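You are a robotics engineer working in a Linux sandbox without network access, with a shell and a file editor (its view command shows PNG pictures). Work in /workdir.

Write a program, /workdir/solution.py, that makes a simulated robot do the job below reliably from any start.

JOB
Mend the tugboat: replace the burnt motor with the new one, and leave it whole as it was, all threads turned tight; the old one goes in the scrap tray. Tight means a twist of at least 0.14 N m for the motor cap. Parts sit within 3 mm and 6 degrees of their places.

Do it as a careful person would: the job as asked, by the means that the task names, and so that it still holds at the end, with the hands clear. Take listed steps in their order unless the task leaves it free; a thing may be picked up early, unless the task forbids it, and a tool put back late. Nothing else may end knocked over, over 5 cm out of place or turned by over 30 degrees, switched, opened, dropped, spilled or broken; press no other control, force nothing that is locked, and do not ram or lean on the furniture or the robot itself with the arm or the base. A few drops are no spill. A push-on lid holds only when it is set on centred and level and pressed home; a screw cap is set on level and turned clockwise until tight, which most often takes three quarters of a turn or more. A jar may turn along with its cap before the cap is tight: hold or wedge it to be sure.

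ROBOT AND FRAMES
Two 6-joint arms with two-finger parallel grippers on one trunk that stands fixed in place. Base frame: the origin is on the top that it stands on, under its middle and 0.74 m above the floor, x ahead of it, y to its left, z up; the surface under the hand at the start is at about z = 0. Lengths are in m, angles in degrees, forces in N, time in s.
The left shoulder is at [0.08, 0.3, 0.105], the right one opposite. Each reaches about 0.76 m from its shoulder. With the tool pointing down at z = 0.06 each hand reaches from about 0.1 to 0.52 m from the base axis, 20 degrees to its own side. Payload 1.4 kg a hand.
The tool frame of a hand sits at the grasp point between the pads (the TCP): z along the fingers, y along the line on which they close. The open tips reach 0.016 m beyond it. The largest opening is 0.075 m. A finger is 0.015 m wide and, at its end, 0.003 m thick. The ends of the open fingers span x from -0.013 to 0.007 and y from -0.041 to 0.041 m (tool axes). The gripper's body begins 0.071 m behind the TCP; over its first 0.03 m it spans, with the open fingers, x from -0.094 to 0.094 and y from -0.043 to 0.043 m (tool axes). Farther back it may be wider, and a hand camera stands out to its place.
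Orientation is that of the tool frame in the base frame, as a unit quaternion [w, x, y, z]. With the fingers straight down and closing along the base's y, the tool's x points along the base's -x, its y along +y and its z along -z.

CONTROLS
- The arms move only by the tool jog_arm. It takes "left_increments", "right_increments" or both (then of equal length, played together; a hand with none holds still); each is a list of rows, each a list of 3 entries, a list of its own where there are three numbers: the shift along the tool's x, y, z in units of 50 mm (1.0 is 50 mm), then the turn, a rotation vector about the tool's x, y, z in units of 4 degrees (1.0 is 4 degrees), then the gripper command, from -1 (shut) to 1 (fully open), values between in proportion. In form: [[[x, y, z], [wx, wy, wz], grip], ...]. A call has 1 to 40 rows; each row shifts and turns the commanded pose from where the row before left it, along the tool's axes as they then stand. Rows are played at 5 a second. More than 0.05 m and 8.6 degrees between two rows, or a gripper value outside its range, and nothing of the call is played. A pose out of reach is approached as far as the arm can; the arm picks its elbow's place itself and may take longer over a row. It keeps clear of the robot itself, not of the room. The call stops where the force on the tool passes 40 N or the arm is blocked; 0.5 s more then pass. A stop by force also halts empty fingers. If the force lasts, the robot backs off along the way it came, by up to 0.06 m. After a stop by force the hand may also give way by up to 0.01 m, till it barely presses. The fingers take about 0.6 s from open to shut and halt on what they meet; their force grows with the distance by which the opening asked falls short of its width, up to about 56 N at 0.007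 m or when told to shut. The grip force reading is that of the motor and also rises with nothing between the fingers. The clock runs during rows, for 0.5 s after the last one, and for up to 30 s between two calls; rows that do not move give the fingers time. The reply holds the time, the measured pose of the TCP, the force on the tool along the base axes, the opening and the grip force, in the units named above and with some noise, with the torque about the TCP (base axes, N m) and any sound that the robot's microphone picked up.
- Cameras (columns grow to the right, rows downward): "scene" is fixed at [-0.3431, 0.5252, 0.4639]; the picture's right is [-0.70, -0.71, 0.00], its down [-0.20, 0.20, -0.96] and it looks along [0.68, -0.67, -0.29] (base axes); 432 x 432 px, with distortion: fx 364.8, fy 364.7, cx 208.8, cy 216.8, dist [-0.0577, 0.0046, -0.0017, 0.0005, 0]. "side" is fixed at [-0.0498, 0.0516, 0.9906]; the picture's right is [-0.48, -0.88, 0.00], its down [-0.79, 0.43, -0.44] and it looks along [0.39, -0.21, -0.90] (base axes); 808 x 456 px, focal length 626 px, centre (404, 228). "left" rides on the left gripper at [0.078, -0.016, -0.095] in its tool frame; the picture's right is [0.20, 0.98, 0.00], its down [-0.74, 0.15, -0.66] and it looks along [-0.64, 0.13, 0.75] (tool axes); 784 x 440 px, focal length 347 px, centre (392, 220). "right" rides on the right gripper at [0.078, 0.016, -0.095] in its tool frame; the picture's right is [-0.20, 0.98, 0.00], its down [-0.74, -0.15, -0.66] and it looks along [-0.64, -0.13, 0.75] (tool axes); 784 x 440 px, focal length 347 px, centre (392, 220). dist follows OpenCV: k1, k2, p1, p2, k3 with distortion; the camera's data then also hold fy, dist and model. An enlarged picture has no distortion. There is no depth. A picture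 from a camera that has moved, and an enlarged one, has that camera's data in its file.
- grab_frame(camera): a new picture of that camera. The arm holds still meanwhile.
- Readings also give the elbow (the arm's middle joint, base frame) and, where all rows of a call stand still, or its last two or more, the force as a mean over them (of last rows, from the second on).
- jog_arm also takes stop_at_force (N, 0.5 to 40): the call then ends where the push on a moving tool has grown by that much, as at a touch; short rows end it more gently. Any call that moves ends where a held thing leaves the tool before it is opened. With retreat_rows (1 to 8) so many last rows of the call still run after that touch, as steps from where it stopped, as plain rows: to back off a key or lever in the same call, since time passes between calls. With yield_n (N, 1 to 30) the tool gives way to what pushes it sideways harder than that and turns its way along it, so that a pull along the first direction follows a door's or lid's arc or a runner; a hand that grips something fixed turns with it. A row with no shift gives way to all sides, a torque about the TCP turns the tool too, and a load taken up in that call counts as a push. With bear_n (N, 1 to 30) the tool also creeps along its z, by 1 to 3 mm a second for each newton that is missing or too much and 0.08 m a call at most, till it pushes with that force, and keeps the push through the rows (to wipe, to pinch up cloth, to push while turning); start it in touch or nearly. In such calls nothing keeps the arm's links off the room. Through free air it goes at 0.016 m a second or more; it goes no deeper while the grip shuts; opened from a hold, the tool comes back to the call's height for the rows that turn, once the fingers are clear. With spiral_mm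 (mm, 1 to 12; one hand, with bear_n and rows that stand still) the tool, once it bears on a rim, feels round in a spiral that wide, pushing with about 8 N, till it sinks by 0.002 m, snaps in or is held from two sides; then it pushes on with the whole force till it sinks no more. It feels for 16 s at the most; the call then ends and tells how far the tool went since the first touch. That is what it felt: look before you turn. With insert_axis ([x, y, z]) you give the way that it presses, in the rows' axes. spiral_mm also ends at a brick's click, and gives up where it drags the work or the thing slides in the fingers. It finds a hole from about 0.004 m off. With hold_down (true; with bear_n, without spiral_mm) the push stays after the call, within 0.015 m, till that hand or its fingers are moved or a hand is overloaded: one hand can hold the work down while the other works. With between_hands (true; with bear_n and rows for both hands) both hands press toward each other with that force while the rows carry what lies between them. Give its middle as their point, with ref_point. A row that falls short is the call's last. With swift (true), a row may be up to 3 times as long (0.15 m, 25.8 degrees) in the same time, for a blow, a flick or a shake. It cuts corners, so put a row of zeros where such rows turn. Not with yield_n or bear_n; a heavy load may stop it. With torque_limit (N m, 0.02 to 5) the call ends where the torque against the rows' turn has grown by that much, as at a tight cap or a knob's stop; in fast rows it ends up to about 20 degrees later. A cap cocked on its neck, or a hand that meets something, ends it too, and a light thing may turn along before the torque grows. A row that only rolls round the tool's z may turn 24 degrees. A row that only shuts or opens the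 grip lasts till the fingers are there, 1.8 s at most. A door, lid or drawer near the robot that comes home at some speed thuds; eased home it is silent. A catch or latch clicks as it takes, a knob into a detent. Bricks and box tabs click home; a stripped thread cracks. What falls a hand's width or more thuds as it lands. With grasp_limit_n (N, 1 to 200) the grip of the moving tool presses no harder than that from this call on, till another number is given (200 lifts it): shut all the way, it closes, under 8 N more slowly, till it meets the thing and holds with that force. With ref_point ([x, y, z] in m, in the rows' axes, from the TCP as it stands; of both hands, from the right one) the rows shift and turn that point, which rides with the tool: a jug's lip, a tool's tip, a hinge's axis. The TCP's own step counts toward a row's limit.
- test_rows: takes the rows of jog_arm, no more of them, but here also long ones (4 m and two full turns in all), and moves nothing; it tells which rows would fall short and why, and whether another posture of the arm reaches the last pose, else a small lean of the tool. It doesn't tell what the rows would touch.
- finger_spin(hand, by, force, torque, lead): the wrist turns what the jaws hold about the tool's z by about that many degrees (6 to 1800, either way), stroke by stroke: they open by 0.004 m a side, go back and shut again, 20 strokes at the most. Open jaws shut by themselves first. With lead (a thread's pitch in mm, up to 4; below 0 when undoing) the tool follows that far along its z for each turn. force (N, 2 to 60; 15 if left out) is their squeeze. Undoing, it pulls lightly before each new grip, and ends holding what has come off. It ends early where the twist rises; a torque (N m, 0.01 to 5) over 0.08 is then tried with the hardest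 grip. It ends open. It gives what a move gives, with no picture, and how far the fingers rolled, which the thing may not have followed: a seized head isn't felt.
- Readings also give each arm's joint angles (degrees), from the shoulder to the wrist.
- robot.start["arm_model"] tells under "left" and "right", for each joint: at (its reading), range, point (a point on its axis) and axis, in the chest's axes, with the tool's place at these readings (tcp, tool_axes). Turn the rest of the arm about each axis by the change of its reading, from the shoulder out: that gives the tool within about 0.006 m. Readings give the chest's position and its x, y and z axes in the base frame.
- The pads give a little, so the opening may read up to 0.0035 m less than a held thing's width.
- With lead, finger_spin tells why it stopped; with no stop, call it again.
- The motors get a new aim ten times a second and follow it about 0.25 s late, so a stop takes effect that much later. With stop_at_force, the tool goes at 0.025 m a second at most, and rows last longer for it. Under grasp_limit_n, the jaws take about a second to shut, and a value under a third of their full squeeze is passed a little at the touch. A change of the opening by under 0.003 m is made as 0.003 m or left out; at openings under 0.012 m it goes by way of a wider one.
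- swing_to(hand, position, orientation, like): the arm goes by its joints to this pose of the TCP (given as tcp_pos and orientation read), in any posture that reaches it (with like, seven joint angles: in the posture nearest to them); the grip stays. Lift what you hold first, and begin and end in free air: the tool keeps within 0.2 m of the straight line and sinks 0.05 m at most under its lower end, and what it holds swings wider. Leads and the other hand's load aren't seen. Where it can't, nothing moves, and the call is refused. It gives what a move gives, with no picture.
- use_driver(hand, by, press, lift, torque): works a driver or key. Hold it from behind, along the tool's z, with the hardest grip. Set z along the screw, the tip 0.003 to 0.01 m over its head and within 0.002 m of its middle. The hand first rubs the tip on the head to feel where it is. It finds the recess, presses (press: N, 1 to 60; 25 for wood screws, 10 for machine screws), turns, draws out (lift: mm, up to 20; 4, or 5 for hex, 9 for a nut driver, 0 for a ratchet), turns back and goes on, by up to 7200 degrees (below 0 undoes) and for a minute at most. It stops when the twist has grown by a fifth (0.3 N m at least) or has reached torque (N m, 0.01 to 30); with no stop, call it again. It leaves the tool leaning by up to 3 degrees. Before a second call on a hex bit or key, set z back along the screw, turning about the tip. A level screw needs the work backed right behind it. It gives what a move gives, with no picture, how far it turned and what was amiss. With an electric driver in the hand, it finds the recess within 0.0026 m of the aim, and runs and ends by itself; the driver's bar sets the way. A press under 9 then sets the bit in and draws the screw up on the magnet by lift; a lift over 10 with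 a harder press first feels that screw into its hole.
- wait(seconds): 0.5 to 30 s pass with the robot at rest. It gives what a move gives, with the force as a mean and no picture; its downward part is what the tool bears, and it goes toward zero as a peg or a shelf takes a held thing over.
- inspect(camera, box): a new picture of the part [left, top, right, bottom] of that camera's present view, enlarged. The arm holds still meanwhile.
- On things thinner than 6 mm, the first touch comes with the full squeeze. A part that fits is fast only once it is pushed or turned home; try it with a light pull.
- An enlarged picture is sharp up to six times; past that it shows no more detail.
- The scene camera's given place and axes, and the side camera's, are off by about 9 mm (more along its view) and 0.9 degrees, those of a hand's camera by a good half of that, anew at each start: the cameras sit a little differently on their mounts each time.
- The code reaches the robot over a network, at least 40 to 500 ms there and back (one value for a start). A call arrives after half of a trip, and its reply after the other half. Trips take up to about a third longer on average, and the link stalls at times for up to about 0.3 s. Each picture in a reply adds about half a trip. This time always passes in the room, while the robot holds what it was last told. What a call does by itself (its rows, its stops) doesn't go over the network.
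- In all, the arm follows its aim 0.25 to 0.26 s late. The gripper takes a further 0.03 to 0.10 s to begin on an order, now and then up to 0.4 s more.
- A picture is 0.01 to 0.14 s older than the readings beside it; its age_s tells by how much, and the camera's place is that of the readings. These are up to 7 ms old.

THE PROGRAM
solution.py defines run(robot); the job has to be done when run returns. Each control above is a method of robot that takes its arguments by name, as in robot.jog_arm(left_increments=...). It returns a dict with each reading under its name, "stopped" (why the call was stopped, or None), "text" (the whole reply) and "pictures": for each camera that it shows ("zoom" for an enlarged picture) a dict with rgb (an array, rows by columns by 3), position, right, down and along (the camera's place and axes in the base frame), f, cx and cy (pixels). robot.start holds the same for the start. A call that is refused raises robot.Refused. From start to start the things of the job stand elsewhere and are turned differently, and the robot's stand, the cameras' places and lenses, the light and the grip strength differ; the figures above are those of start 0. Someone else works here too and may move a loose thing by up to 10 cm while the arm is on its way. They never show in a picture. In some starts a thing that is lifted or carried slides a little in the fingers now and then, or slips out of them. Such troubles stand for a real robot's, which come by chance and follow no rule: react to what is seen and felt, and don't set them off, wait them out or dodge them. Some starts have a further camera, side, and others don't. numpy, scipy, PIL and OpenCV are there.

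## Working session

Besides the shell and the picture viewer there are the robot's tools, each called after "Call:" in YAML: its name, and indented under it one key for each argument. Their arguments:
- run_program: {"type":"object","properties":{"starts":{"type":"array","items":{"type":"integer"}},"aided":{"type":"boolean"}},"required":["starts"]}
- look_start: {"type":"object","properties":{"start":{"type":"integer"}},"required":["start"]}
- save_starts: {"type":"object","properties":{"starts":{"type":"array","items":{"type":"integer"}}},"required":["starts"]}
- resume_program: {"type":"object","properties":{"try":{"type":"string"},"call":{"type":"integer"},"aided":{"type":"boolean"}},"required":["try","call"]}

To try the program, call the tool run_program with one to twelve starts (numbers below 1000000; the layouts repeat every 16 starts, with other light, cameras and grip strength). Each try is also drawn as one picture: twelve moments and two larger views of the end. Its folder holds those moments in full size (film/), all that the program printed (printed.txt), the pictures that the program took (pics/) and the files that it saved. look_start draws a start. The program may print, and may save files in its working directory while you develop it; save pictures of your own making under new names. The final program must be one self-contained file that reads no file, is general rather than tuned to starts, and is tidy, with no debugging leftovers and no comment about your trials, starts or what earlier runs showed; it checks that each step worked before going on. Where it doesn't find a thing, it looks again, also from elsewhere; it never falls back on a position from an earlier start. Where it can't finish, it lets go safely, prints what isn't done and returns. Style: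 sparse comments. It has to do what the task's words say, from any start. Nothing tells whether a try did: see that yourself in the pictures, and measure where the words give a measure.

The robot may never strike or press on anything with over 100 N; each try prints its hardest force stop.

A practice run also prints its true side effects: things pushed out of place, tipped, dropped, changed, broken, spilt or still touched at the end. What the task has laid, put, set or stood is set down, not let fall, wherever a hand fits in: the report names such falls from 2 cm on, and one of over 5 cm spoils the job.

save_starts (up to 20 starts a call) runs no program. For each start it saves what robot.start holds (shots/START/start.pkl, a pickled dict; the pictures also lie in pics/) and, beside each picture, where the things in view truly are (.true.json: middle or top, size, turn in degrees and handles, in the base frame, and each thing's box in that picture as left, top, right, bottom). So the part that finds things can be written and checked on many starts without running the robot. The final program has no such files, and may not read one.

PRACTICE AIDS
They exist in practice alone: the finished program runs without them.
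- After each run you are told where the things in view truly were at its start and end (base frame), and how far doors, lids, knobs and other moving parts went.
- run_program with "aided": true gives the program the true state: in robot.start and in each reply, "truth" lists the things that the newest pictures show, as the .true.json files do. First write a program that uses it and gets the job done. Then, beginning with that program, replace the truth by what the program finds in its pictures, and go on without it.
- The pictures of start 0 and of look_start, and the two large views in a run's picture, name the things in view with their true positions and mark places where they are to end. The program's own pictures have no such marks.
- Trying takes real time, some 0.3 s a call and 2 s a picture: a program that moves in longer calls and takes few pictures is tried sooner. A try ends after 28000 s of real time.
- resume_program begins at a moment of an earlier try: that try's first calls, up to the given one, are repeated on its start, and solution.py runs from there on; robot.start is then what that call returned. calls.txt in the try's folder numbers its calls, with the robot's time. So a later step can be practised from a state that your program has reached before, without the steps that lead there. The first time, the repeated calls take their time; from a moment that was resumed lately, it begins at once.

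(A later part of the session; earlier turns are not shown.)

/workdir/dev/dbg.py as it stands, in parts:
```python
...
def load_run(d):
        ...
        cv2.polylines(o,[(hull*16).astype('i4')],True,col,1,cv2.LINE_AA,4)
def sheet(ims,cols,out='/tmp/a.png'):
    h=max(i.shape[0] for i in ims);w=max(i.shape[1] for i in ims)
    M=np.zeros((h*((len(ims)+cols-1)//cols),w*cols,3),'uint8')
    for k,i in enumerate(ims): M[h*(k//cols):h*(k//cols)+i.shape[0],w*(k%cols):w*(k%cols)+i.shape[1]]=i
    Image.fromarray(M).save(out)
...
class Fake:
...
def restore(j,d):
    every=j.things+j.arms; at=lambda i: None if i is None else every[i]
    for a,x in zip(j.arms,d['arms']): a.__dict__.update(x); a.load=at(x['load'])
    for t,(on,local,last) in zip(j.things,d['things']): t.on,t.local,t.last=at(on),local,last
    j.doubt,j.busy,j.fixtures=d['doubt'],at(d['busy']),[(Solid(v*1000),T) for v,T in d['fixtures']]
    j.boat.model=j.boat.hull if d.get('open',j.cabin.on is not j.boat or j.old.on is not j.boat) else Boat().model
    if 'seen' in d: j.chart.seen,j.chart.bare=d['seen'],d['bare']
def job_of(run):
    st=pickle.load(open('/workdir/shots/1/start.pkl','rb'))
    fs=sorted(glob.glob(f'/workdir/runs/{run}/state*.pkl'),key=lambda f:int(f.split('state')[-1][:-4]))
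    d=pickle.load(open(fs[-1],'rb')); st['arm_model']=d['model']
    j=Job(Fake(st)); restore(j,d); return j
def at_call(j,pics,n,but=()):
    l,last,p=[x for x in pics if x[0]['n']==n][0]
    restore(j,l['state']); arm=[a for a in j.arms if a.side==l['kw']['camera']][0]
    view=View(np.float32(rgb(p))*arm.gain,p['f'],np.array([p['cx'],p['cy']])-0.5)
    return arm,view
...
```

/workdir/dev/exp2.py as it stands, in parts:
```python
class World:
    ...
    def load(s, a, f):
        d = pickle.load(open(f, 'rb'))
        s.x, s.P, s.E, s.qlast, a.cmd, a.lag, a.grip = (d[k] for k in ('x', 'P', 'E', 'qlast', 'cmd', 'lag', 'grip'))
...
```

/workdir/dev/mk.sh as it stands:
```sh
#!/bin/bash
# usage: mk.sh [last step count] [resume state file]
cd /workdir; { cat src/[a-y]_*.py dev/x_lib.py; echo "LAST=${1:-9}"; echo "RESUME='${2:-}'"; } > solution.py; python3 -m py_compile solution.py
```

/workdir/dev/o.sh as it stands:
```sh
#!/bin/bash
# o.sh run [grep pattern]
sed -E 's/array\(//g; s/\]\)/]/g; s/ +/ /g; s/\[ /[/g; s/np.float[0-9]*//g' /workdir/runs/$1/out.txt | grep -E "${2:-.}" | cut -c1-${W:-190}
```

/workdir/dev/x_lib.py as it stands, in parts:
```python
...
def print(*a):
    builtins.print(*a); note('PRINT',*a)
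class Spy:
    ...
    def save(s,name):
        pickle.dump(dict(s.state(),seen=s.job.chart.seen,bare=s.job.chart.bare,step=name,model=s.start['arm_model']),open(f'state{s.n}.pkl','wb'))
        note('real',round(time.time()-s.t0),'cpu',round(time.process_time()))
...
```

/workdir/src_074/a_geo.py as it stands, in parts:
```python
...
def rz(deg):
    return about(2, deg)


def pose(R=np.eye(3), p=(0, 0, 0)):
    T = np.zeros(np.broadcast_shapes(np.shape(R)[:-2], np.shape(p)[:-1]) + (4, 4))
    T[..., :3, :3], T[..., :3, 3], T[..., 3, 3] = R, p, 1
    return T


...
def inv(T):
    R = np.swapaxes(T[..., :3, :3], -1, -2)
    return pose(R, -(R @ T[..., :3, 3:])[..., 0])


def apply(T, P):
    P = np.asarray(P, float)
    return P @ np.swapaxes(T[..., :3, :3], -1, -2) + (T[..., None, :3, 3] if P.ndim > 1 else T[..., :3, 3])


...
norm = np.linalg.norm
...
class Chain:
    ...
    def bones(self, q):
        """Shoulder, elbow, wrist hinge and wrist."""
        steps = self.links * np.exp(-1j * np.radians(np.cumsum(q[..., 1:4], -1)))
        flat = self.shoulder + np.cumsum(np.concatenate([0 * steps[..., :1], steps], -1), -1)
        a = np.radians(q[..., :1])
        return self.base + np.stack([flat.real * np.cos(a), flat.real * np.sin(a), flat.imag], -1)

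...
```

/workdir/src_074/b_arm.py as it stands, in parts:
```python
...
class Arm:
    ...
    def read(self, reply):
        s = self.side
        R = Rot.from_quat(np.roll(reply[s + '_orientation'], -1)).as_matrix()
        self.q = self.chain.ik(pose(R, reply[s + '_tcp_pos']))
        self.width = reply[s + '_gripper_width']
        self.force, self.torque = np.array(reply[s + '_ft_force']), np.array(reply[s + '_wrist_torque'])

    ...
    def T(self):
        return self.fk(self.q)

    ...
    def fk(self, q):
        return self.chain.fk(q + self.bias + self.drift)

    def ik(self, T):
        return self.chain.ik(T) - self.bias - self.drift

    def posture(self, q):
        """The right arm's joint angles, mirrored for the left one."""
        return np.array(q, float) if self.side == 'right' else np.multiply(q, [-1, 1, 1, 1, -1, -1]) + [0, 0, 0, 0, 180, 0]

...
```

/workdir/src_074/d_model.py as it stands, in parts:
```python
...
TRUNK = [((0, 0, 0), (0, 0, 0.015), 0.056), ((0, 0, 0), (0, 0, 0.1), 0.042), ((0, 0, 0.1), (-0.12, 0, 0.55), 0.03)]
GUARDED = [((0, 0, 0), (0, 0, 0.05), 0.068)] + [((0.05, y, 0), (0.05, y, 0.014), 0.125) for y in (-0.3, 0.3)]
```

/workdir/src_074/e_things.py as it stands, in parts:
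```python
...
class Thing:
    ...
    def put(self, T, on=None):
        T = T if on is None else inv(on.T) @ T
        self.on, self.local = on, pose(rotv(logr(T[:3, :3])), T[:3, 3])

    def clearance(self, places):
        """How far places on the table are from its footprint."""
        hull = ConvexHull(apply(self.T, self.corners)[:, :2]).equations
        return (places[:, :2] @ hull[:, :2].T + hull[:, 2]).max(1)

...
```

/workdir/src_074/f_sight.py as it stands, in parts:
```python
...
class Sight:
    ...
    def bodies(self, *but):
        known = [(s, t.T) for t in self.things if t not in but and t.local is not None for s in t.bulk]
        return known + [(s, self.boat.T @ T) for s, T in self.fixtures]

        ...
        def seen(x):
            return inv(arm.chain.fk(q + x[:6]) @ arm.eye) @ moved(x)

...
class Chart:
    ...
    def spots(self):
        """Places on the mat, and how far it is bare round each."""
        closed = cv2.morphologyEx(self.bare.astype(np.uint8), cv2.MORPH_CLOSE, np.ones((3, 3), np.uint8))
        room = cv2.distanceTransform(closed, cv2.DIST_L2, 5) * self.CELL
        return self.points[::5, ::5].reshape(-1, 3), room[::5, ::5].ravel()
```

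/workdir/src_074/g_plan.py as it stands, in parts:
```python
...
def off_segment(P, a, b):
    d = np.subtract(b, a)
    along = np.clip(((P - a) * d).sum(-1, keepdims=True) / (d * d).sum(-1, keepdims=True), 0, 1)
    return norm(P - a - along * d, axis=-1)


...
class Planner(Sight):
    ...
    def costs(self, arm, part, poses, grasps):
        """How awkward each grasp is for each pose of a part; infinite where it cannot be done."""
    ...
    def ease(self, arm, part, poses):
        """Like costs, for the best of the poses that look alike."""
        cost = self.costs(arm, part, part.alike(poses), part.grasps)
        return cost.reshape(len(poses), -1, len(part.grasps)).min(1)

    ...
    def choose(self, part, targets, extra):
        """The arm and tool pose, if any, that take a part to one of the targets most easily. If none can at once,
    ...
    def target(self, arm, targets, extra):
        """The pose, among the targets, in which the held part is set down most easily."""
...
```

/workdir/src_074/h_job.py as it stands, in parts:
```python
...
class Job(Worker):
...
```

```bash
cd /workdir; cat src/f_sight.py
```

```text
# Seeing

class Sight:
    """Where the things are. One Kalman filter holds the doubt about each arm's lasting and passing
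    joint offsets, about the boat's pose and about the loose thing that is being looked at."""
    OFFSETS, DRIFT = [1.2, 0.8, 0.8, 2.2, 1.5, 2.5], 0.5
    IN_HAND = np.array([0.003, 0.0006, 0.003, 0.015, 0.1, 0.015])
    IN_SEAT = np.array([0.0007, 0.0007, 0.004, 0.02, 0.02, 0.01])
    ASKEW = np.array([0.004, 0.004, 0.004, 0.12, 0.12, 0.12])

    def __init__(self, robot):
        self.robot = robot
        self.arms = [Arm(robot, 'right'), Arm(robot, 'left')]
        self.boat, self.tray, self.cabin, self.cap = Boat(), Tray(), Cabin(), Cap()
        self.old, self.new = Motor('burnt motor', (0.35, 0.2, 0.12), BROWN), Motor('new motor', ANY, CREAM)
        self.things = [self.boat, self.tray, self.cabin, self.cap, self.old, self.new]
        self.doubt = np.diag(np.square((self.OFFSETS + [self.DRIFT] * 6) * 2 + [0] * 12))
        self.chart, self.fixtures, self.clutter = Chart(), [], []

    def bodies(self, *but):
        known = [(s, t.T) for t in self.things if t not in but and t.local is not None for s in t.bulk]
        return known + [(s, self.boat.T @ T) for s, T in self.fixtures]

    def place_fixtures(self):
        self.fixtures = []
        self.fixtures = self.chart.leaflets([(s, inv(self.boat.T) @ T) for s, T in self.bodies()]) + self.clutter

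    def picture(self, arm, thing=None, T=None):
        """A picture from the hand, enlarged round a small thing (at its pose or at T)."""
        half = 392
        if thing not in (None, self.boat):
            P = apply(inv(arm.camera) @ (thing.T if T is None else T), thing.middle)
            half = float(np.clip(347 * (1.9 * thing.radius + 0.02) / max(P[2], 0.05), 66, 392))
        if half > 250:
            reply = self.robot.grab_frame(camera=arm.side)
        else:
            size = np.array([half, half * 440 / 784])
            middle = np.clip(P[:2] / P[2] * 347 + [392, 220], size, [784, 440] - size)
            reply = self.robot.inspect(camera=arm.side, box=np.r_[middle - size, middle + size].tolist())
        picture = next(iter(reply['pictures'].values()))
        self.wander(arm)
        view = View(np.float32(picture['rgb']) * arm.gain, picture['f'], np.array([picture['cx'], picture['cy']]) - 0.5)
        return self.blocked(view, arm, thing)

    def blocked(self, view, arm, *but):
        if self.boat in but and self.boat.model is not self.boat.hull:
            but += (self.cabin,)
        view.blocks = [(s, inv(arm.eye)) for s in hand_model(arm.width, 1.0)]
        view.blocks += [(s, inv(arm.camera) @ T) for s, T in self.bodies(*but)]
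        return view

    def wander(self, arm):
        """The passing offsets fade as the posture changes."""
        kept = np.exp(-norm((arm.q - arm.looked_from) * [1, 1, 1, 1, 1, 0.3]) / 40)
        i = 12 * self.arms.index(arm) + np.arange(6, 12)
        self.doubt[i] *= kept
        self.doubt[:, i] *= kept
        self.doubt[i, i] += self.DRIFT ** 2 * (1 - kept ** 2) + 0.1 ** 2
        arm.drift, arm.looked_from = arm.drift * kept, arm.q

    def calibrate(self, arm, view):
        """Finds the camera's mount from the open fingers, and its exposure from the brightest things."""
        arm.glimpses.append(view.img)
        gain = np.float32(0.85 / np.percentile(view.img, 90, axis=(0, 1)))
        fingers = View(np.max(arm.glimpses, 0) * gain, view.f, view.c)
        spread = np.diag([0.005 ** 2] * 3 + [0.006 ** 2] * 3)
        fit = Fit(fingers, hand_model(arm.width), inv(arm.eye), spread, STEEL, inv(arm.eye), (20, 16, 12, 8, 5, 3, 2))
        note('eye', arm.side, round(fit.share, 2), fit.count, untwist(inv(arm.eye), fit.T) * 1e3)
        if fit.share > 0.5:
            arm.eye, arm.gain, arm.glimpses = inv(fit.T), arm.gain * gain, []
        return View(view.img * gain, view.f, view.c)

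    @staticmethod
    def refine(view, thing, guess, spread):
        """Fits a thing's model, from coarse to fine, searching as far as the spread calls for."""
        scale = view.f / max(apply(guess, thing.middle)[2], 0.05)
        coarse, start = view.shrunk(scale * thing.grain), guess
        J = jacobian(lambda x: twist(guess, x) @ shift(*thing.middle), 6)[:3]
        reach = min(2.2 * np.sqrt(np.linalg.eigvalsh(J @ spread @ J.T)[-1]), 0.04) * scale * coarse.f / view.f
        if reach > 5:
            start = slide(coarse, thing.model, guess, thing.ground, min(reach, 44))[1]
        fit = Fit(coarse, thing.model, guess, spread, thing.ground, start, (6, 4, 3))
        return Fit(view.shrunk(scale * thing.grain / 2), thing.model, guess, spread, thing.ground, fit.T, (4, 3, 2))

    def sight(self, arm, view, thing, T, loose=0.0):
        """Fits a thing that rests within about loose of T. The fit's accept() makes it known."""
        first, slot = 12 * self.arms.index(arm), 24 if thing is self.boat else 30
        doubt, mine = self.doubt.copy(), slice(slot, slot + 6)
        if loose:
            level = 1e-4 if thing is self.boat else 0.001
            doubt[mine] = doubt[:, mine] = 0
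            spin = 1e-4 if thing.round and abs(T[2, 2]) > 0.9 else min(25 * loose, 0.2)
            doubt[mine, mine] = np.diag(np.square([loose, loose, level, 8 * level, 8 * level, spin]))
        q = arm.q + arm.bias + arm.drift
        pick = np.zeros((12, 36))
        pick[:6, first:first + 12], pick[6:, mine] = np.tile(np.eye(6), 2), np.eye(6)

        def moved(x):
            return pose(rotv(x[9:]) @ T[:3, :3], T[:3, 3] + x[6:9])

        def seen(x):
            return inv(arm.chain.fk(q + x[:6]) @ arm.eye) @ moved(x)

        def accept():
            gain, x = doubt @ J.T @ np.linalg.inv(spread), np.zeros(36)
            for _ in range(3):
                x += gain @ untwist(seen(pick @ x), fit.T)
            note('see', thing.name, round(fit.share, 2), fit.count, (untwist(seen(np.zeros(12)), fit.T) * 1e3).round(1))
            self.doubt = doubt - gain @ (spread - fit.spread) @ gain.T
            self.doubt = (self.doubt + self.doubt.T) / 2
            for other, (bias, drift) in zip(self.arms, x[:24].reshape(2, 2, 6)):
                other.bias, other.drift = other.bias + bias, other.drift + drift
            if self.boat.local is not None:
                change = pose(rotv(x[27:30]), self.boat.T[:3, 3] + x[24:27]) @ pose(p=-self.boat.T[:3, 3])
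                for other in self.things:
                    if other.on is None and other.local is not None:
                        other.local = change @ other.local
            thing.put(moved(pick @ x))
            arm.sightings += thing is self.boat

        J = jacobian(seen, 12) @ pick
        spread = J @ doubt @ J.T
        fit = self.refine(view, thing, seen(np.zeros(12)), spread)
        fit.accept = accept
        return fit

    def see(self, arm, thing, loose=0.0, view=None):
        """Looks at a resting thing where it is thought to be; tells whether it is there."""
        view = self.blocked(view, arm, thing) if view else self.picture(arm, thing)
        fit = self.sight(arm, view, thing, thing.T, loose)
        if fit.share < 0.5 or fit.count < (40 if arm.sightings else 150):
            note('unseen', thing.name, round(fit.share, 2), fit.count)
            return False
        fit.accept()
        return True

    def see_boat_anew(self, arm):
        """Doubts the arm's offsets afresh, so that the look searches more widely."""
        i = 12 * self.arms.index(arm) + np.arange(6)
        self.doubt[i, i] += np.square(self.OFFSETS)
        return self.see(arm, self.boat)

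    def shifted(self, arm, view, part, T, pivot, sigma):
        """Fits a part that may have moved from T by about sigma, along and about the pivot's axes."""
        J = jacobian(lambda x: twist(pivot, x) @ inv(pivot) @ T, 6) * sigma
        return self.refine(view, part, inv(arm.camera) @ T, J @ J.T)

    def measure(self, arm, part, view=None):
        """Measures how a part sits in the hand or on the boat; tells whether it is there."""
        view = self.blocked(view, arm, part) if view else self.picture(arm, part)
        held = part.on is arm
        pivot = arm.T if held else part.T
        sigma = self.IN_HAND if held else self.IN_SEAT if part.straight else self.ASKEW
        fit = self.shifted(arm, view, part, part.T, pivot, sigma)
        if held and fit.share < 0.55:
            turned = arm.T @ pose(ry(np.arange(-36, 37, 12))) @ part.local
            fits = [self.shifted(arm, view, part, T, pivot, sigma * [2, 1, 2, 1, 1, 1]) for T in turned]
            fit = max([fit] + [f for f in fits if f.share > 0.6], key=lambda f: f.share)
        note('measure', part.name, round(fit.share, 2), fit.count, (untwist(pivot, arm.camera @ fit.T @ inv(part.T) @ pivot) * 1e3).round(1))
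        if fit.share > 0.55 and fit.count >= 30:
            part.put(arm.camera @ fit.T, part.on)
        return fit.share > 0.4 and (held or fit.whole)

    @staticmethod
    def matches(view, camera, thing, poses, reach):
        """Resting poses shifted onto the picture's edges, each with its score, the best first."""
        found = []
        for T in poses:
            score, turned = slide(view, thing.model, inv(camera) @ T, thing.ground, reach)
            middle, ray = apply(T, thing.middle), apply(camera @ turned, thing.middle) - camera[:3, 3]
            found.append((score, pose(p=camera[:3, 3] + ray * (middle[2] - camera[2, 3]) / ray[2] - middle) @ T))
        return sorted(found, key=lambda f: -f[0])

    def search_seat(self, arm, part):
        """Looks for a part that has fallen back onto its seat, straight or askew; tells whether it was found."""
        seat, middle = self.boat.T @ part.seat, shift(*part.middle)
        turns = [rz(a) @ ry(tilt) for a in range(0, 360, 30) for tilt in (20, 45, 75)] if part.round else rz([-20, 20])
        poses = [seat, *(seat @ shift(z=part.rim) @ middle @ pose(np.r_[[np.eye(3)], turns]) @ inv(middle))]
        view = self.picture(arm, part, seat)
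        coarse = view.shrunk(view.f / norm(arm.camera[:3, 3] - seat[:3, 3]) * part.grain * 1.5)
        slid = [slide(coarse, part.model, inv(arm.camera) @ T, ANY, 16) for T in poses]
        poses = poses[:2] + [arm.camera @ T for _, T in sorted(slid, key=lambda s: -s[0])[:6]]
        fit = max((self.shifted(arm, view, part, T, T @ middle, self.ASKEW) for T in poses), key=lambda f: f.share * f.whole)
        note('seat?', part.name, round(fit.share, 2), fit.count, (untwist(seat, arm.camera @ fit.T) * 1e3).round())
        if fit.whole and fit.share > 0.62 and fit.count > 40:
            part.put(arm.camera @ fit.T, self.boat)
        return part.local is not None

    def search(self, arm, view, thing):
        """Looks for a thing anywhere on the table in a picture; tells whether it was found."""
        camera, view = arm.camera, self.blocked(view, arm, thing, self.tray if thing is self.old else None)
        size, marks, found = 0.024 * view.f / camera[2, 3], apply(thing.rests, thing.mark), []
        for uv in small_blobs(view, size) if thing.hue is None else coloured_blobs(view, size, thing.hue):
            ray = camera[:3, :3] @ view.rays(uv)
            places = camera[:3, 3] + ray * (marks[:, 2:] - camera[2, 3]) / min(ray[2], -0.2)
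            near = self.boat.local is None or norm(places[0] - self.boat.place) < 0.42
            free = all(norm(places[0] - np.array(a)) > 0.75 * radius for a, _, radius in GUARDED)
            if near and free and norm(places[0]) < 0.65 and len(found) < 10:
                places[:, 2] += Tray.FLOOR * self.tray.contains(places[0])
                found.append(self.matches(view, camera, thing, pose(p=places - marks) @ thing.rests, 0.7 * size))
        found.sort(key=lambda f: -f[0][0])
        note('search', thing.name, [(round(f[0][0], 2), (f[0][1][:2, 3] * 1e3).round()) for f in found])
        for tries in found[:3]:
            close = view
            if thing is not self.boat:
                close = self.picture(arm, thing, tries[0][1])
                coarse = close.shrunk(close.f / camera[2, 3] * thing.grain * 1.5)
                tries = self.matches(coarse, arm.camera, thing, [T for _, T in tries], 14)
            fit = max((self.sight(arm, close, thing, T, 0.02) for _, T in tries[:4]), key=lambda f: f.share)
            note('try', thing.name, round(fit.share, 2), fit.count)
            share, count = 0.62 if thing in (self.cap, self.old) else 0.7, 150 if thing is self.boat else 45
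            if fit.share > share and fit.count > count and thing.resembles(close, fit.T):
                fit.accept()
                return True
        return False


class Chart:
    """The mat as the pictures show it, on a grid in the boat's frame."""
    CELL = 0.002

    def __init__(self):
        self.x, self.y = np.meshgrid(np.arange(-0.3, 0.3, self.CELL), np.arange(-0.2, 0.22, self.CELL))
        self.points = np.stack([self.x, self.y, 0 * self.x], -1)
        self.seen, self.bare = np.zeros((2,) + self.x.shape, bool)
        self.views = []

    def add(self, view, T):
        self.views = self.views[-15:] + [(view.shrunk(2), T)]
        uv = view.pixels(apply(T, self.points))
        seen = view.inside(uv) & (view.sample(uv, view.hidden(3)) == 0)
        near = seen & (abs(self.x) < 0.15) & (abs(self.y + 0.02) < 0.09)
        if near.sum() > 500:
            colour = np.log(view.sample(uv) + 0.02)
            colour = (colour - np.median(colour[near], 0)) @ OPPONENT
            self.seen |= seen
            self.bare |= seen & (abs(colour[..., 0]) < 0.6) & (norm(colour[..., 1:], axis=-1) < 0.13)

    def shows(self, place):
        return self.seen[norm(self.points - place, axis=-1) < 0.06].mean() > 0.6

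    def drawings(self, foot, bodies):
        """Places along the leaflet's foot, whether its slope was seen above each, and whether it is drawn on there."""
        x, up = np.meshgrid(np.arange(-0.4, 0.4, self.CELL), np.arange(0.04, 0.1, self.CELL))
        seen, drawn = np.zeros((2,) + x.shape, bool)
        for view, T in self.views:
            uv = view.pixels(apply(T @ foot @ pose(rx(60)), np.stack([x, up, 0 * x], -1)))
            shown = view.inside(uv) & (view.sample(uv, view.hidden(2, [(s, T @ B) for s, B in bodies])) == 0)
            red, _, blue = np.moveaxis(view.sample(uv), -1, 0)
            seen, drawn = seen | shown, drawn | shown & (red > 1.5 * blue + 0.02)
        return x[0], seen.mean(0) > 0.8, drawn.any(0)

    def ends(self, foot, bodies):
        """The leaflet ends where the mat shows behind its foot, or well past its last drawing."""
        x, seen, drawn = self.drawings(foot, bodies)
        corners = np.concatenate([apply(inv(foot) @ B, s.v) for s, B in bodies])
        stood_on = abs(x[:, None] - corners[corners[:, 1] > 0.01, 0]).min(1, initial=1) < 0.05
        blank = x[np.convolve((seen | stood_on) & ~drawn, np.ones(55), 'same') == 55]
        mat = apply(inv(foot), self.points[cv2.erode(self.bare.astype(np.uint8), np.ones((7, 7), np.uint8)) > 0])
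        mat = mat[mat[:, 1] > 0.005, :1]
        beyond = np.r_[mat[abs(mat - x[drawn]).min(1, initial=1) > 0.05, 0], blank + 0.03 * np.sign(blank)]
        return np.array([beyond[beyond < -0.04].max(initial=-0.4), beyond[beyond > 0.04].min(initial=0.4)])

    def leaflets(self, bodies):
        """The leaflet stands where the mat ends behind the boat. The room on both sides is kept clear too."""
        strip = (self.y > 0.06) & (abs(self.x) < 0.22) & self.seen
        worth, best = np.where(self.bare[strip], 1, -4), (0, 0, 0.085)
        for yaw in range(-15, 16):
            depth = (self.points[strip] @ rz(yaw))[:, 1]
            sums, feet = np.histogram(depth, 160, (0.02, 0.18), weights=worth)
            best = max(best, (sums.cumsum().max(), yaw, max(feet[sums.cumsum().argmax() + 1], 0.08)))
        T = pose(rz(best[1])) @ shift(y=best[2])
        return [(leaflet_model(*1000 * self.ends(T, bodies)), T), (leaflet_model(-900, -370), shift(y=0.12)),
                (leaflet_model(370, 900), shift(y=0.12)), (Solid(box(500, 900, -900, 900, 0, 900)), np.eye(4))]

    def clutter(self, boat, known):
        """Low bodies for what lies on the mat besides the known things."""
        mask = self.seen & ~self.bare & (abs(self.x) < 0.23) & (abs(self.y + 0.035) < 0.11)
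        for thing in known:
            mask &= norm(self.points - apply(inv(boat.T), thing.place), axis=-1) > thing.radius + 0.004
        mask = cv2.morphologyEx(mask.astype(np.uint8), cv2.MORPH_OPEN, np.ones((7, 7), np.uint8))
        outlines, _ = cv2.findContours(mask, cv2.RETR_EXTERNAL, cv2.CHAIN_APPROX_SIMPLE)
        corners = [(cv2.boxPoints(cv2.minAreaRect(o)) * self.CELL + self.points[0, 0, :2]) * 1000 for o in outlines]
        note('clutter', [c.round().tolist() for c in corners])
        return [(Solid(prism(c, 0, 14)), np.eye(4)) for c in corners]

    def spots(self):
        """Places on the mat, and how far it is bare round each."""
        closed = cv2.morphologyEx(self.bare.astype(np.uint8), cv2.MORPH_CLOSE, np.ones((3, 3), np.uint8))
        room = cv2.distanceTransform(closed, cv2.DIST_L2, 5) * self.CELL
        return self.points[::5, ::5].reshape(-1, 3), room[::5, ::5].ravel()
```

```bash
cd /workdir; dev/mk.sh 5 076_start242/state173.pkl
```

```text
(no output)
```

Call:
resume_program:
  try: "075_start242"
  call: 196

```text
start 242: the program ran to its end; ended at 593 s after 122 calls; force stops 0; side effects: none; picture: runs/077_start242/film.png
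truly, at the start (base frame, m): new motor middle [0.073, 0.104, 0.018], turned 86.0 degrees; boat cabin middle [0.217, 0.132, 0.08], turned -45.0 degrees; scrap tray top [0.298, -0.048, 0.004], turned -45.0 degrees; leaflet middle [0.394, 0.236, 0.133], turned -57.0 degrees; scrap tray middle [0.298, -0.048, 0.011], turned -45.0 degrees; motor stand middle [0.019, 0.161, 0.006], turned -45.0 degrees
truly, at the end (base frame, m): new motor middle [-0.242, 0.342, 0.018], turned -52.0 degrees; motor cap middle [0.36, 0.045, 0.015], turned -50.0 degrees; boat cabin middle [0.183, -0.013, 0.036], turned -45.0 degrees; burnt motor middle [0.298, -0.05, 0.022], turned -89.0 degrees; scrap tray top [0.298, -0.048, 0.004], turned -45.0 degrees; leaflet middle [0.394, 0.236, 0.133], turned -57.0 degrees; motor stand middle [0.019, 0.161, 0.006], turned -45.0 degrees; scrap tray middle [0.298, -0.048, 0.011], turned -45.0 degrees; push pin middle [-0.017, 0.451, 0.017], turned -45.0 degrees; drive link middle [-0.041, 0.428, 0.017], turned -45.0 degrees; link stand middle [-0.05, 0.456, 0.009], turned -45.0 degrees; drive motor middle [-0.096, 0.371, 0.008], turned -49.0 degrees; push pin middle [-0.055, 0.489, 0.017], turned -45.0 degrees; drive link middle [-0.079, 0.467, 0.017], turned -45.0 degrees; drive cover middle [-0.123, 0.287, 0.006], turned -42.0 degrees; drive motor middle [-0.138, 0.413, 0.008], turned -39.0 degrees
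Trying again: the new motor is not where it was.
Trying again: the new motor is not where it was.
Stopped: the new motor was not found. Not done: put the new motor in.
```

```bash
cd /workdir; W=170 dev/o.sh 077_start242 'STEP|choose|target|set |PRINT|robot' | head -60
```

```text
[0] STEP put the new motor in
[0] choose new motor left 14 1 3.2 2.2 1
[3] PRINT Trying again: the new motor is not where it was.
[9] choose new motor right 0 19 23.5 6.2 250
[21] target new motor 17.6 [-57.79 177.36 12. ]
[22] robot: right hand out of reach, approached as far as the arm can: row 13 (row 13: the arm would meet the robot's body; short by 0.014 m and 4.0 degrees)
[25] robot: right hand out of reach, approached as far as the arm can: row 1 (row 1: the arm would meet the robot's body; short by 0.018 m and 5.0 degrees)
[26] robot: right hand out of reach, approached as far as the arm can: row 1 (row 1: the arm would meet the robot's body; short by 0.015 m and 3.0 degrees)
[26] set new motor [103.11 25.81 -18.33 -530.84 35.97 -393.58] [2. -6.3 -1.2]
[30] PRINT Trying again: the new motor is not where it was.
[121] PRINT Stopped: the new motor was not found. Not done: put the new motor in.
```

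```bash
cd /workdir; W=200 dev/o.sh 077_start242 | sed -n 1,50p; cat > /tmp/a.py <<'E'
exec(open('/workdir/dev/dbg.py').read()); QUIET=True
j=job_of('077_start242'); log,pics=load_run('077_start242')
arm,view=at_call(j,pics,[x[0]['n'] for x in pics if 9<x[0]['n']][0])
part=j.new; print(part.T.round(3))
targets,extra=j.targets(part,j.boat)
leans=np.array([-45, -30, -15, 0, 15, 30, 45, 52, 60, 75, 90, 105, 120]); leans=np.r_[leans,-leans[leans>50],999,999]; print(leans)
for a in j.arms:
    print(a.side,'give',(j.ease(a,part,targets)).min(0).round(1))
    print(a.side,'take',(j.ease(a,part,part.T[None])).min(0).round(1))
stops,det=j.spots(part,part.rests,10)
for a in j.arms:
    e=j.ease(a,part,stops).reshape(-1,25,len(part.grasps))
    give=j.ease(a,part,targets).min(0)
    for k in range(len(e)): print(a.side,(stops[25*k,:2,3]*1e3).round(),det[25*k].round(1),(e[k]+give).min(1).round(0))
E
python3 /tmp/a.py
```

```text
[0] STEP put the new motor in
[0] real 0 cpu 1
[0] choose new motor left 14 1 3.2 2.2 1
[3] unseen new motor 0.22 56
[3] PRINT Trying again: the new motor is not where it was.
[5] look [0.08 0.1 0. ] right 0.24 [49. 6. 83. 83. 49. 95.]
[8] see boat 0.98 358 [-0.3 -0.2 0.8 4.4 0.8 2.9]
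[8] search new motor [(0.24, [73., 110.]), (0.24, [75., 109.]), (0.2, [212., -54.]), (0.19, [214., -49.]), (0.17, [38., 147.]), (0.17, [9., 161.]), (0.16, [40., -201.]), (0.14, [-66., 25.]), (0.14, [4
[9] try new motor 0.78 167
[9] shade new motor 0.7908045
[9] see new motor 0.78 167 [-0.9 0.1 0.1 30.2 -2.1 -0.2]
[9] choose new motor right 0 19 23.5 6.2 250
[12] see new motor 0.78 180 [3.6 1.5 -0.5 3.9 -0.7 -3.9]
[14] see new motor 0.75 169 [0.1 1.3 0.2 -0.9 5.1 1. ]
[14] steer new motor [-1.79 -1.48 -4.44] 0.9
[16] see new motor 0.77 178 [0.4 0.2 -0.2 6.9 -8.2 2.3]
[16] steer new motor [0.13 -0.91 -1.71] 0.9
[18] see new motor 0.73 169 [0.4 0.6 0.2 3.4 -6.1 2.5]
[18] steer new motor [-0.34 -0.67 -0.51] 0.4
[19] clasp new motor 0.0339 0.0349
[21] measure new motor 0.8 168 [-0.5 -0.1 1.2 5. -3.1 4.9]
[21] target new motor 17.6 [-57.79 177.36 12. ]
[22] robot: right hand out of reach, approached as far as the arm can: row 13 (row 13: the arm would meet the robot's body; short by 0.014 m and 4.0 degrees)
[23] unseen boat 0.6 15
[24] measure new motor 0.69 144 [0.2 -0. 0.1 2.8 -31.8 -0.7]
[25] robot: right hand out of reach, approached as far as the arm can: row 1 (row 1: the arm would meet the robot's body; short by 0.018 m and 5.0 degrees)
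[26] robot: right hand out of reach, approached as far as the arm can: row 1 (row 1: the arm would meet the robot's body; short by 0.015 m and 3.0 degrees)
[26] set new motor [103.11 25.81 -18.33 -530.84 35.97 -393.58] [2. -6.3 -1.2]
[29] miss [0. 0.58 -0.86 1.67 -0. 0. ]
[30] unseen new motor 0.18 42
[30] PRINT Trying again: the new motor is not where it was.
[32] look [-0.1 0.11 0. ] right 0.59 [40. -35. 113. 84. 40. 75.]
[33] miss [-1.76 -0.65 0.3 1.77 -1.2 -0.3 ]
[34] see boat 0.81 148 [2.5 0.9 1.1 -0.1 1.8 -8. ]
[34] search new motor [(0.23, [143., 491.]), (0.22, [223., -36.]), (0.21, [199., -53.]), (0.19, [31., 120.]), (0.18, [-18., 164.]), (0.17, [69., 454.]), (0.17, [74., -209.]), (0.17, [79., 194.]), (0.1
[35] try new motor 0.28 19
[36] try new motor 0.48 44
[37] try new motor 0.4 34
[37] look [0.13 0.05 -0. ] right 0.15 [47. -13. 107. 69. 56. 112.]
[39] see boat 0.85 420 [-1.8 0.1 0.2 1.3 -2. 3.6]
[39] search new motor [(0.2, [213., -51.]), (0.19, [34., 133.]), (0.18, [44., -200.]), (0.18, [361., 26.]), (0.17, [418., 13.]), (0.16, [403., -67.]), (0.15, [93., -28.]), (0.13, [-70., 35.]), (0.13, 
[40] try new motor 0.34 29
[41] try new motor 0.38 76
[42] try new motor 0.41 48
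[42] look [0.31 -0.03 -0. ] right 0.16 [22. 3. 94. 72. 63. 69.]
[44] see boat 0.79 44 [1.4 0. -1.9 -5.5 0.4 -4.7]
[44] search new motor [(0.18, [366., 26.]), (0.17, [325., 85.]), (0.17, [277., 30.]), (0.16, [420., 8.]), (0.13, [295., -104.]), (0.11, [251., -155.]), (0.11, [163., -33.])]
[45] try new motor 0.3 30
[46] try new motor 0.23 36
[47] try new motor 0.27 34
[[-0.   -0.88 -0.47  0.07]
 [-0.    0.47 -0.88  0.11]
 [ 1.    0.   -0.    0.01]
 [ 0.    0.    0.    1.  ]]
[ -45  -30  -15    0   15   30   45   52   60   75   90  105  120  -52  -60  -75  -90 -105 -120  999  999]
right give [1.8 2.3 3.3 inf 4.5 7.9 9.  8.7 inf inf inf inf inf 1.8 1.9 inf inf inf inf inf inf]
right take [inf inf inf inf inf inf inf inf inf inf inf inf inf inf inf inf inf inf inf 6.3 5. ]
left give [1.2 1.  1.  1.3 2.6 7.  8.4 6.9 inf inf inf inf inf 1.3 1.6 inf inf inf inf inf inf]
left take [inf inf inf inf inf inf inf inf inf inf inf inf inf inf inf inf inf inf inf 3.9 5.5]
right [136. 330.] 0.0 [inf inf inf inf inf inf inf inf inf inf inf inf inf inf inf inf inf inf inf inf inf inf inf inf inf]
right [171. 294.] 0.0 [inf inf inf inf inf inf inf inf inf inf inf inf inf inf inf inf inf inf inf inf inf inf inf inf inf]
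right [63. 90.] 0.0 [ 5. inf inf inf inf inf inf inf inf 25. inf inf inf inf inf inf inf inf inf inf inf inf inf inf 16.]
right [135. 273.] 0.0 [inf inf inf inf inf inf inf inf inf inf inf inf inf inf inf inf inf inf inf inf inf inf inf inf inf]
right [77. 47.] 0.2 [10. inf inf inf inf inf inf inf inf 24. inf inf inf inf inf inf inf inf inf inf inf inf inf inf inf]
right [ 84. 125.] 0.6 [ 5.  8. 18. inf inf inf inf inf 16. inf inf inf inf inf inf inf inf inf inf inf inf inf inf inf inf]
right [-43. 169.] 0.7 [ 7. inf inf  9.  9. inf inf inf inf inf inf 18. 16. inf inf inf inf inf inf inf inf inf inf inf inf]
right [206. 272.] 0.7 [inf inf inf inf inf inf inf inf inf inf inf inf inf inf inf inf inf inf inf inf inf inf inf inf inf]
right [ -8. 119.] 0.8 [ 6. inf  9. 13. inf inf inf inf inf inf inf 25.  8. inf 17. inf inf inf inf inf inf inf inf inf inf]
right [ 64. 175.] 0.8 [11. inf inf 18. inf inf inf inf 22. 27. inf inf inf inf inf inf inf inf inf inf inf inf inf inf inf]
left [136. 330.] 0.0 [inf inf inf inf inf inf inf inf inf inf inf inf inf inf inf inf inf inf inf inf inf inf inf inf inf]
left [171. 294.] 0.0 [inf inf inf inf inf inf inf inf inf inf inf inf inf inf inf inf inf inf inf inf inf inf inf inf inf]
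left [63. 90.] 0.0 [ 4. inf inf inf inf inf inf inf inf inf inf inf inf inf inf inf inf inf inf inf inf inf 17. 10. 16.]
left [135. 273.] 0.0 [inf inf inf inf inf inf inf inf inf inf inf inf inf inf inf inf inf inf inf inf inf inf inf inf inf]
left [77. 47.] 0.2 [ 8. inf inf inf inf inf inf inf inf inf inf inf inf inf inf inf inf inf inf inf inf 27. inf inf inf]
left [ 84. 125.] 0.6 [ 3.  9. inf inf inf inf inf inf inf inf inf inf inf inf inf inf 21. inf inf inf inf inf inf 24. 16.]
left [-43. 169.] 0.7 [ 6. 10. 10. 10.  9.  9. inf inf inf inf inf  8. 14. inf inf inf inf inf inf inf inf 31. inf 12. 11.]
left [206. 272.] 0.7 [ 2. inf inf inf inf inf inf inf inf inf inf inf inf inf inf inf inf inf inf inf inf inf inf inf inf]
left [ -8. 119.] 0.8 [ 5. 10. 10. 14. inf inf inf inf inf inf inf 15.  7. inf 14. inf inf inf inf inf inf 21. 13. 10. 10.]
left [ 64. 175.] 0.8 [13. inf inf 19. inf inf inf inf 11.  7. inf inf inf inf inf inf inf inf inf inf inf inf inf inf inf]
```

```bash
cd /workdir; cat > /tmp/g.py <<'E'
exec(open('/workdir/dev/dbg.py').read()); QUIET=True
import re
j=job_of('077_start242')
rows=[];allq=[]
for d in sorted(glob.glob('runs/0[4-7]*')):
    if not os.path.exists(d+'/log.pkl'): continue
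    try: log=pickle.load(open(d+'/log.pkl','rb'))
    except Exception: continue
    for l in log:
        if l['name']!='jog_arm': continue
        side='left' if 'left_increments' in l['kw'] else 'right'
        arm=[a for a in j.arms if a.side==side][0]; arm.read(l['r'])
        t=l['r']['text']; g='would meet' in t
        allq.append((side=='left',*arm.q,g))
        if g:
            m=re.findall(r'\(row[^)]*\)',t); n=len(l['kw'][side+'_increments'])
            rows.append((d[5:],l['n'],side,arm.q.round(),n,m,(arm.chain.fk(arm.q)[:3,3]*1e3).round()))
for r in rows: print(*r)
np.save('/tmp/allq.npy',np.array(allq)); print(len(allq))
E
python3 /tmp/g.py | cut -c1-230 | tail -70
```

```text
046_start104 171 right [ 68.   3. 123.  44.  42. -77.] 7 ["(row 2: the arm would meet the robot's body; short by 0.005 m and 0.0 degrees)"] [81. 11. 61.]
046_start104 180 left [ -74.   -0.  121.   49.  103. -102.] 8 ["(row 1: the arm would meet the robot's body; short by 0.007 m and 1.0 degrees)"] [ 68. -18.  74.]
047_start120 161 right [ 68.   4. 123.  43.  42. -78.] 7 ["(row 4: the arm would meet the robot's body; short by 0.01 m and 3.0 degrees)"] [81. 12. 52.]
047_start120 170 left [-71. -11. 139.  17. 134.  56.] 7 ["(row 1: the arm would meet the robot's body; short by 0.004 m and 0.0 degrees)"] [ 78. -17.  69.]
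047_start120 179 right [ 69.   4. 119.  52.  71. 100.] 7 ["(row 1: the arm would meet the robot's body; short by 0.004 m and 1.0 degrees)"] [79. 15. 67.]
047_start120 186 left [ -74.   -0.  121.   49.  103. -103.] 7 ["(row 4: the arm would meet the robot's body; short by 0.009 m and 1.0 degrees)"] [ 71. -20.  75.]
047_start120 195 right [ 68.   4. 123.  44.  42. -79.] 7 ["(row 4: the arm would meet the robot's body; short by 0.012 m and 4.0 degrees)"] [81. 11. 55.]
047_start120 205 right [ 78.   5. 113.  59.  86. 108.] 7 ["(row 1: the arm would meet the robot's body; short by 0.01 m and 1.0 degrees)"] [73. 15. 66.]
047_start120 216 right [ 70.  -6. 131.  31.  46. -57.] 7 ["(row 1: the arm would meet the robot's body; short by 0.005 m and 1.0 degrees)"] [79.  9. 67.]
066_start184 195 right [ 69.   3. 123.  43.  42. -76.] 7 ["(row 2: the arm would meet the robot's body; short by 0.004 m and 0.0 degrees)"] [80. 11. 58.]
066_start184 206 left [-74.  -9. 137.  20. 126.  54.] 6 ["(row 3: the arm would meet the robot's body; short by 0.01 m and 1.0 degrees)"] [ 76. -18.  56.]
066_start184 215 right [ 70.   4. 120.  52.  71. 102.] 7 ["(row 1: the arm would meet the robot's body; short by 0.005 m and 1.0 degrees)"] [77. 16. 68.]
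066_start184 224 left [ -73.   -0.  122.   48.  104. -103.] 7 ["(row 1: the arm would meet the robot's body; short by 0.012 m and 1.0 degrees)"] [ 70. -19.  72.]
077_start242 22 right [107.  31.  71.  69.  91.  80.] 22 ["(row 13: the arm would meet the robot's body; short by 0.014 m and 4.0 degrees)"] [-110.  106.  102.]
077_start242 25 right [108.  31.  71.  69.  91.  80.] 12 ["(row 1: the arm would meet the robot's body; short by 0.018 m and 5.0 degrees)"] [-111.  108.  103.]
077_start242 26 right [108.  31.  71.  69.  91.  80.] 31 ["(row 1: the arm would meet the robot's body; short by 0.015 m and 3.0 degrees)"] [-111.  108.  103.]
26166
```

```bash
cd /workdir; cat > /tmp/g2.py <<'E'
exec(open('/workdir/dev/dbg.py').read()); QUIET=True
j=job_of('077_start242'); A=np.load('/tmp/allq.npy')
for side in (0,1):
    arm=j.arms[side]; B=A[A[:,0]==side]; q=B[:,1:7]; b=arm.chain.bones(q)
    if side==0: print(arm.chain.bones(np.array([108,31,71,69,91,80.])),arm.chain.lo,arm.chain.hi)
    for name,(i,k) in dict(upper=(0,1),fore=(1,2),wrist=(2,3)).items():
        P=b[:,i,None]+(b[:,k]-b[:,i])[:,None]*np.linspace(0,1,11)[:,None]
        d=np.min([off_segment(P,a,c) for a,c,r in TRUNK],0).min(1)
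        o=np.argsort(d)[:400]
        print(arm.side,name,'guarded',d[B[:,7]>0].round(3),'free',np.sort(d[B[:,7]==0])[[0,5,20,50,100,200,400]].round(3), q[o[0]].round())
E
python3 /tmp/g2.py
```

```text
[[ 0.05 -0.28  0.11]
 [ 0.01 -0.15  0.33]
 [-0.07  0.09  0.34]
 [-0.07  0.1   0.27]] [-148.  -88.    2.  -88.    2. -118.] [173. 118. 175.  88. 178. 118.]
right upper guarded [0.29 0.29 0.29 0.29 0.29 0.29 0.29 0.29 0.17 0.17 0.17] free [0.16 0.2  0.2  0.23 0.25 0.26 0.27] [108.  34.  50.  84.  91.  79.]
right fore guarded [0.2  0.2  0.2  0.2  0.17 0.2  0.2  0.2  0.03 0.03 0.03] free [0.03 0.14 0.16 0.16 0.19 0.21 0.25] [108.  31.  71.  69.  91.  80.]
right wrist guarded [0.19 0.19 0.19 0.19 0.15 0.18 0.19 0.18 0.09 0.09 0.09] free [0.09 0.14 0.14 0.15 0.18 0.2  0.26] [107.  31.  62.  75.  91.  79.]
left upper guarded [0.29 0.29 0.29 0.29 0.29] free [0.22 0.22 0.23 0.25 0.27 0.27 0.27] [-67.  44.  71.  61.  75.  97.]
left fore guarded [0.18 0.2  0.19 0.18 0.19] free [0.18 0.18 0.19 0.2  0.21 0.22 0.23] [-75.   3. 121.  39.  84. -26.]
left wrist guarded [0.17 0.18 0.17 0.16 0.17] free [0.16 0.17 0.18 0.19 0.2  0.22 0.23] [-75.   3. 121.  39.  84. -26.]
```

```bash
cd /workdir; nproc; python3 - <<'E'
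import glob,pickle,re,os,collections
best={}
for d in sorted(glob.glob('runs/0[67]*')):
    n=int(d.split('start')[1])
    for f in glob.glob(d+'/state*.pkl'):
        s=pickle.load(open(f,'rb'))
        if s['step']=='put the new motor in' and not f.endswith('state0.pkl'): best[n%16]=f
for k in sorted(best): print(k,best[k])
pickle.dump(best,open('/tmp/layouts.pkl','wb'))
E
grep -h "\] set " runs/0[67]*/out.txt | python3 -c "
import sys,re,numpy as np
L=[(l.split('[')[1].split('set ')[1].strip(),[float(x) for x in l.split('[')[2].split(']')[0].split()]) for l in sys.stdin]
for n in set(a for a,_ in L):
    v=np.array([b for a,b in L if a==n]); print(n,len(v),np.sort(v[:,2])[[0,-5,-3,-2,-1]],np.sort(abs(v[:,:2]).max(1))[[-5,-3,-2,-1]])
"
```

```text
2
0 runs/071_start208/state167.pkl
1 runs/071_start209/state154.pkl
2 runs/076_start242/state173.pkl
3 runs/073_start227/state166.pkl
4 runs/071_start212/state247.pkl
5 runs/071_start213/state168.pkl
6 runs/071_start214/state164.pkl
7 runs/071_start215/state165.pkl
8 runs/071_start216/state169.pkl
9 runs/071_start217/state218.pkl
10 runs/071_start218/state174.pkl
11 runs/071_start219/state223.pkl
12 runs/067_start188/state164.pkl
13 runs/067_start189/state169.pkl
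14 runs/067_start190/state162.pkl
15 runs/067_start191/state182.pkl
new motor 14 [-18.33   0.44   0.9    0.91   2.52] [  3.91   5.78   8.96 103.11]
cabin 53 [-3.99  0.07  0.88  1.29  1.6 ] [2.28 2.34 2.81 3.76]
burnt motor 50 [-2.04  1.7   1.9   2.16  3.05] [5.54 5.92 6.94 8.15]
cap 50 [-3.94  2.65  3.1   3.2   5.35] [2.45 2.63 3.26 5.85]
```

```bash
cd /workdir; cat > dev/relay.py <<'E'
exec(open('/workdir/dev/dbg.py').read()); QUIET=True
import sys
L=pickle.load(open('/tmp/layouts.pkl','rb')); N=int(sys.argv[1])
st=pickle.load(open('/workdir/shots/1/start.pkl','rb'))
for k in map(int,sys.argv[2:]):
    d=pickle.load(open(L[k],'rb')); st['arm_model']=d['model']; j=Job(Fake(st)); restore(j,d); part=j.new
    for a in j.arms: a.barred=[]; a.q=a.posture(j.PARK)
    home=part.place*[1,1,0]; rng=np.random.default_rng(k); out=[]; t0=time.time()
    places,room=j.chart.spots(); places=apply(j.boat.T,places)*[1,1,0]
    for t in (j.boat,j.tray,j.cabin,j.cap): room=np.minimum(room,t.clearance(places))
    ok=np.flatnonzero((room>0.018)&(norm(places-home,axis=1)<0.1))
    for i in rng.choice(ok,N):
        part.put(pose(rz(rng.uniform(0,360)),places[i])@part.rests[1]); legs=''; j.busy=j.arms[0]
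        for leg in range(6):
            final=j.targets(part,j.boat); c=j.choose(part,*final)
            if c is None: legs+='X'; break
            arm,tool,targets,extra=c; j.busy=arm
            take=j.costs(arm,part,part.T[None],(inv(part.T)@tool)[None])[0,0]
            arm.load,part.on,part.local=part,arm,inv(tool)@part.T; arm.q=arm.ik(tool)
            T=j.target(arm,targets,extra)
            give=j.costs(arm,part,T[None],inv(part.local)[None])[0,0] if T is not None else 99
            arm.load=None; arm.q=arm.posture(j.PARK)
            if T is None: legs+='Y'; part.on=None; break
            legs+=f'{max(take,give):.0f}'+('.' if targets is final[0] else '^' if T[2,2]>0.9 else '-')
            if targets is final[0]: break
            part.on=None; part.put(pose(rz(rng.normal(0,4)),T[:3,3]+np.r_[rng.normal(0,0.002,2),0])@pose(T[:3,:3]))
        part.on=None; out.append(legs)
    print(k,' '.join(out),f'({time.time()-t0:.0f}s)',flush=True)
E
export OMP_NUM_THREADS=1 OPENBLAS_NUM_THREADS=1
(python3 dev/relay.py 12 0 1 2 3 4 5 6 7 > /tmp/r0.txt 2>&1 &  python3 dev/relay.py 12 8 9 10 11 12 13 14 15 > /tmp/r1.txt 2>&1; wait); cat /tmp/r0.txt /tmp/r1.txt
```

```text
Still running in the background as job /tmp/bash_jobs.1000/e0828f1475a3 (pid 17074).
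```

```bash
cat /tmp/r0.txt /tmp/r1.txt
```

```text
0 1-2. 1-2. 2. 5. 4. 2. 1-2. 2. 2. 1-2. 2. 1-2. (46s)
1 3-2. 2-2. 2-2. 5-2. 2-2. 3-2. 2-2. 9. 2-2. 2-2. 2-2. 2-2. (70s)
2 5-8. 15-7. X 10-7. 6-11. 5-7. 5-7. X 10-10. 5-8. 13. 7-7. (132s)
3 1-2. 5. 1-2. 4. 5. 1-2. 4. 5. 5. 5. 1-2. 5. (60s)
4 1-2. 1-2. 1-2. 5. 2. 2. 1-2. 1-2. 3. 1-2. 3. 1-2. (45s)
5 2-2. 6. 4. 2-6. 2-2. 2-3. 6. 6. 5. 2-2. 2-2. 5. (71s)
6 2. 1-2. 1-2. 2. 1-2. 2. 1-2. 4. 1-2. 1-2. 1-2. 1-2. (63s)
7 3-4. 3-4. 2-2. 2-2. 8-2. 3-2. 2-2. 5-2. 7-2. 3-4. 7-2. 2-2. (94s)
8 3-2. 3-5. 14. 5-2. 5-2. 8. 3-3. 3-2. 3-2. 3-2. X 3-2. (89s)
9 5. 1-2. 2-2. 1-2. 5. 1-4. 5. 1-2. 1-2. 2. 6. 5. (58s)
10 1-2. 6. 1-2. 1-2. 6. 1-2. 1-2. 1-2. 1-2. 1-2. 1-2. 2. (57s)
11 1-2. 1-2. 5. 3. 2. 1-2. 1-2. 3. 5. 1-2. 1-2. 1-2. (54s)
12 5. 5. 4. 5. 4. 1-2. 1-2. 5. 5. 4. 4. 4. (31s)
13 1-2. 5. 5. 3. 1-3. 2. 5. 1-5. 2-2. 2-2. 1-3. 3. (66s)
14 4. 2-2. 6. 2-2. 2-2. 2-2. 2-2. 2-2. 6. 3-2. 2-1-2. 5. (74s)
15 1-2. 5. 5. 1-2. 5. 3. 1-5. 1-2. 1-2. 3. 1-2. 4. (69s)
```

```bash
cd /workdir; cat > /tmp/b.py <<'E'
exec(open('/workdir/dev/dbg.py').read()); QUIET=True
L=pickle.load(open('/tmp/layouts.pkl','rb')); st=pickle.load(open('/workdir/shots/1/start.pkl','rb'))
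d=pickle.load(open(L[2],'rb')); st['arm_model']=d['model']; j=Job(Fake(st)); restore(j,d); part=j.new
for a in j.arms: a.barred=[]; a.q=a.posture(j.PARK)
targets,extra=j.targets(part,j.boat); t0=time.time()
stops,det=j.spots(part,part.rests,60)
give=np.array([j.ease(a,part,targets).min(0) for a in j.arms])
e=np.array([j.ease(a,part,stops) for a in j.arms]); print(time.time()-t0,len(stops)//25)
v=(e+give[:,None]).min((0,2)).reshape(-1,25)
S=900; o=np.full((S,S,3),255,'uint8'); px=lambda p:(int(S*0.45-p[1]*1100),int(S*0.75-p[0]*1100))
P=apply(j.boat.T,j.chart.points.reshape(-1,3))
for p,b,s in zip(P,j.chart.bare.ravel(),j.chart.seen.ravel()):
    if s: cv2.circle(o,px(p),2,(170,200,240) if b else (225,225,225),-1)
for s,T in j.bodies(part):
    cv2.polylines(o,[cv2.convexHull(np.array([px(p) for p in apply(T,s.v)]))],True,(90,90,90),1)
for a,b,r in TRUNK+GUARDED: cv2.circle(o,px(a),int(r*1100),(0,0,0),1)
for k in range(len(v)):
    p=stops[25*k,:3,3]; cv2.putText(o,f'{v[k,1:].min():.0f}+{det[25*k]:.0f}',(px(p)[0]-15,px(p)[1]),0,0.4,(200,0,0) if k<10 else (0,0,0),1,cv2.LINE_AA)
Image.fromarray(o).save('/tmp/a.png')
E
python3 /tmp/b.py
```

```text
20.69787883758545 28
```

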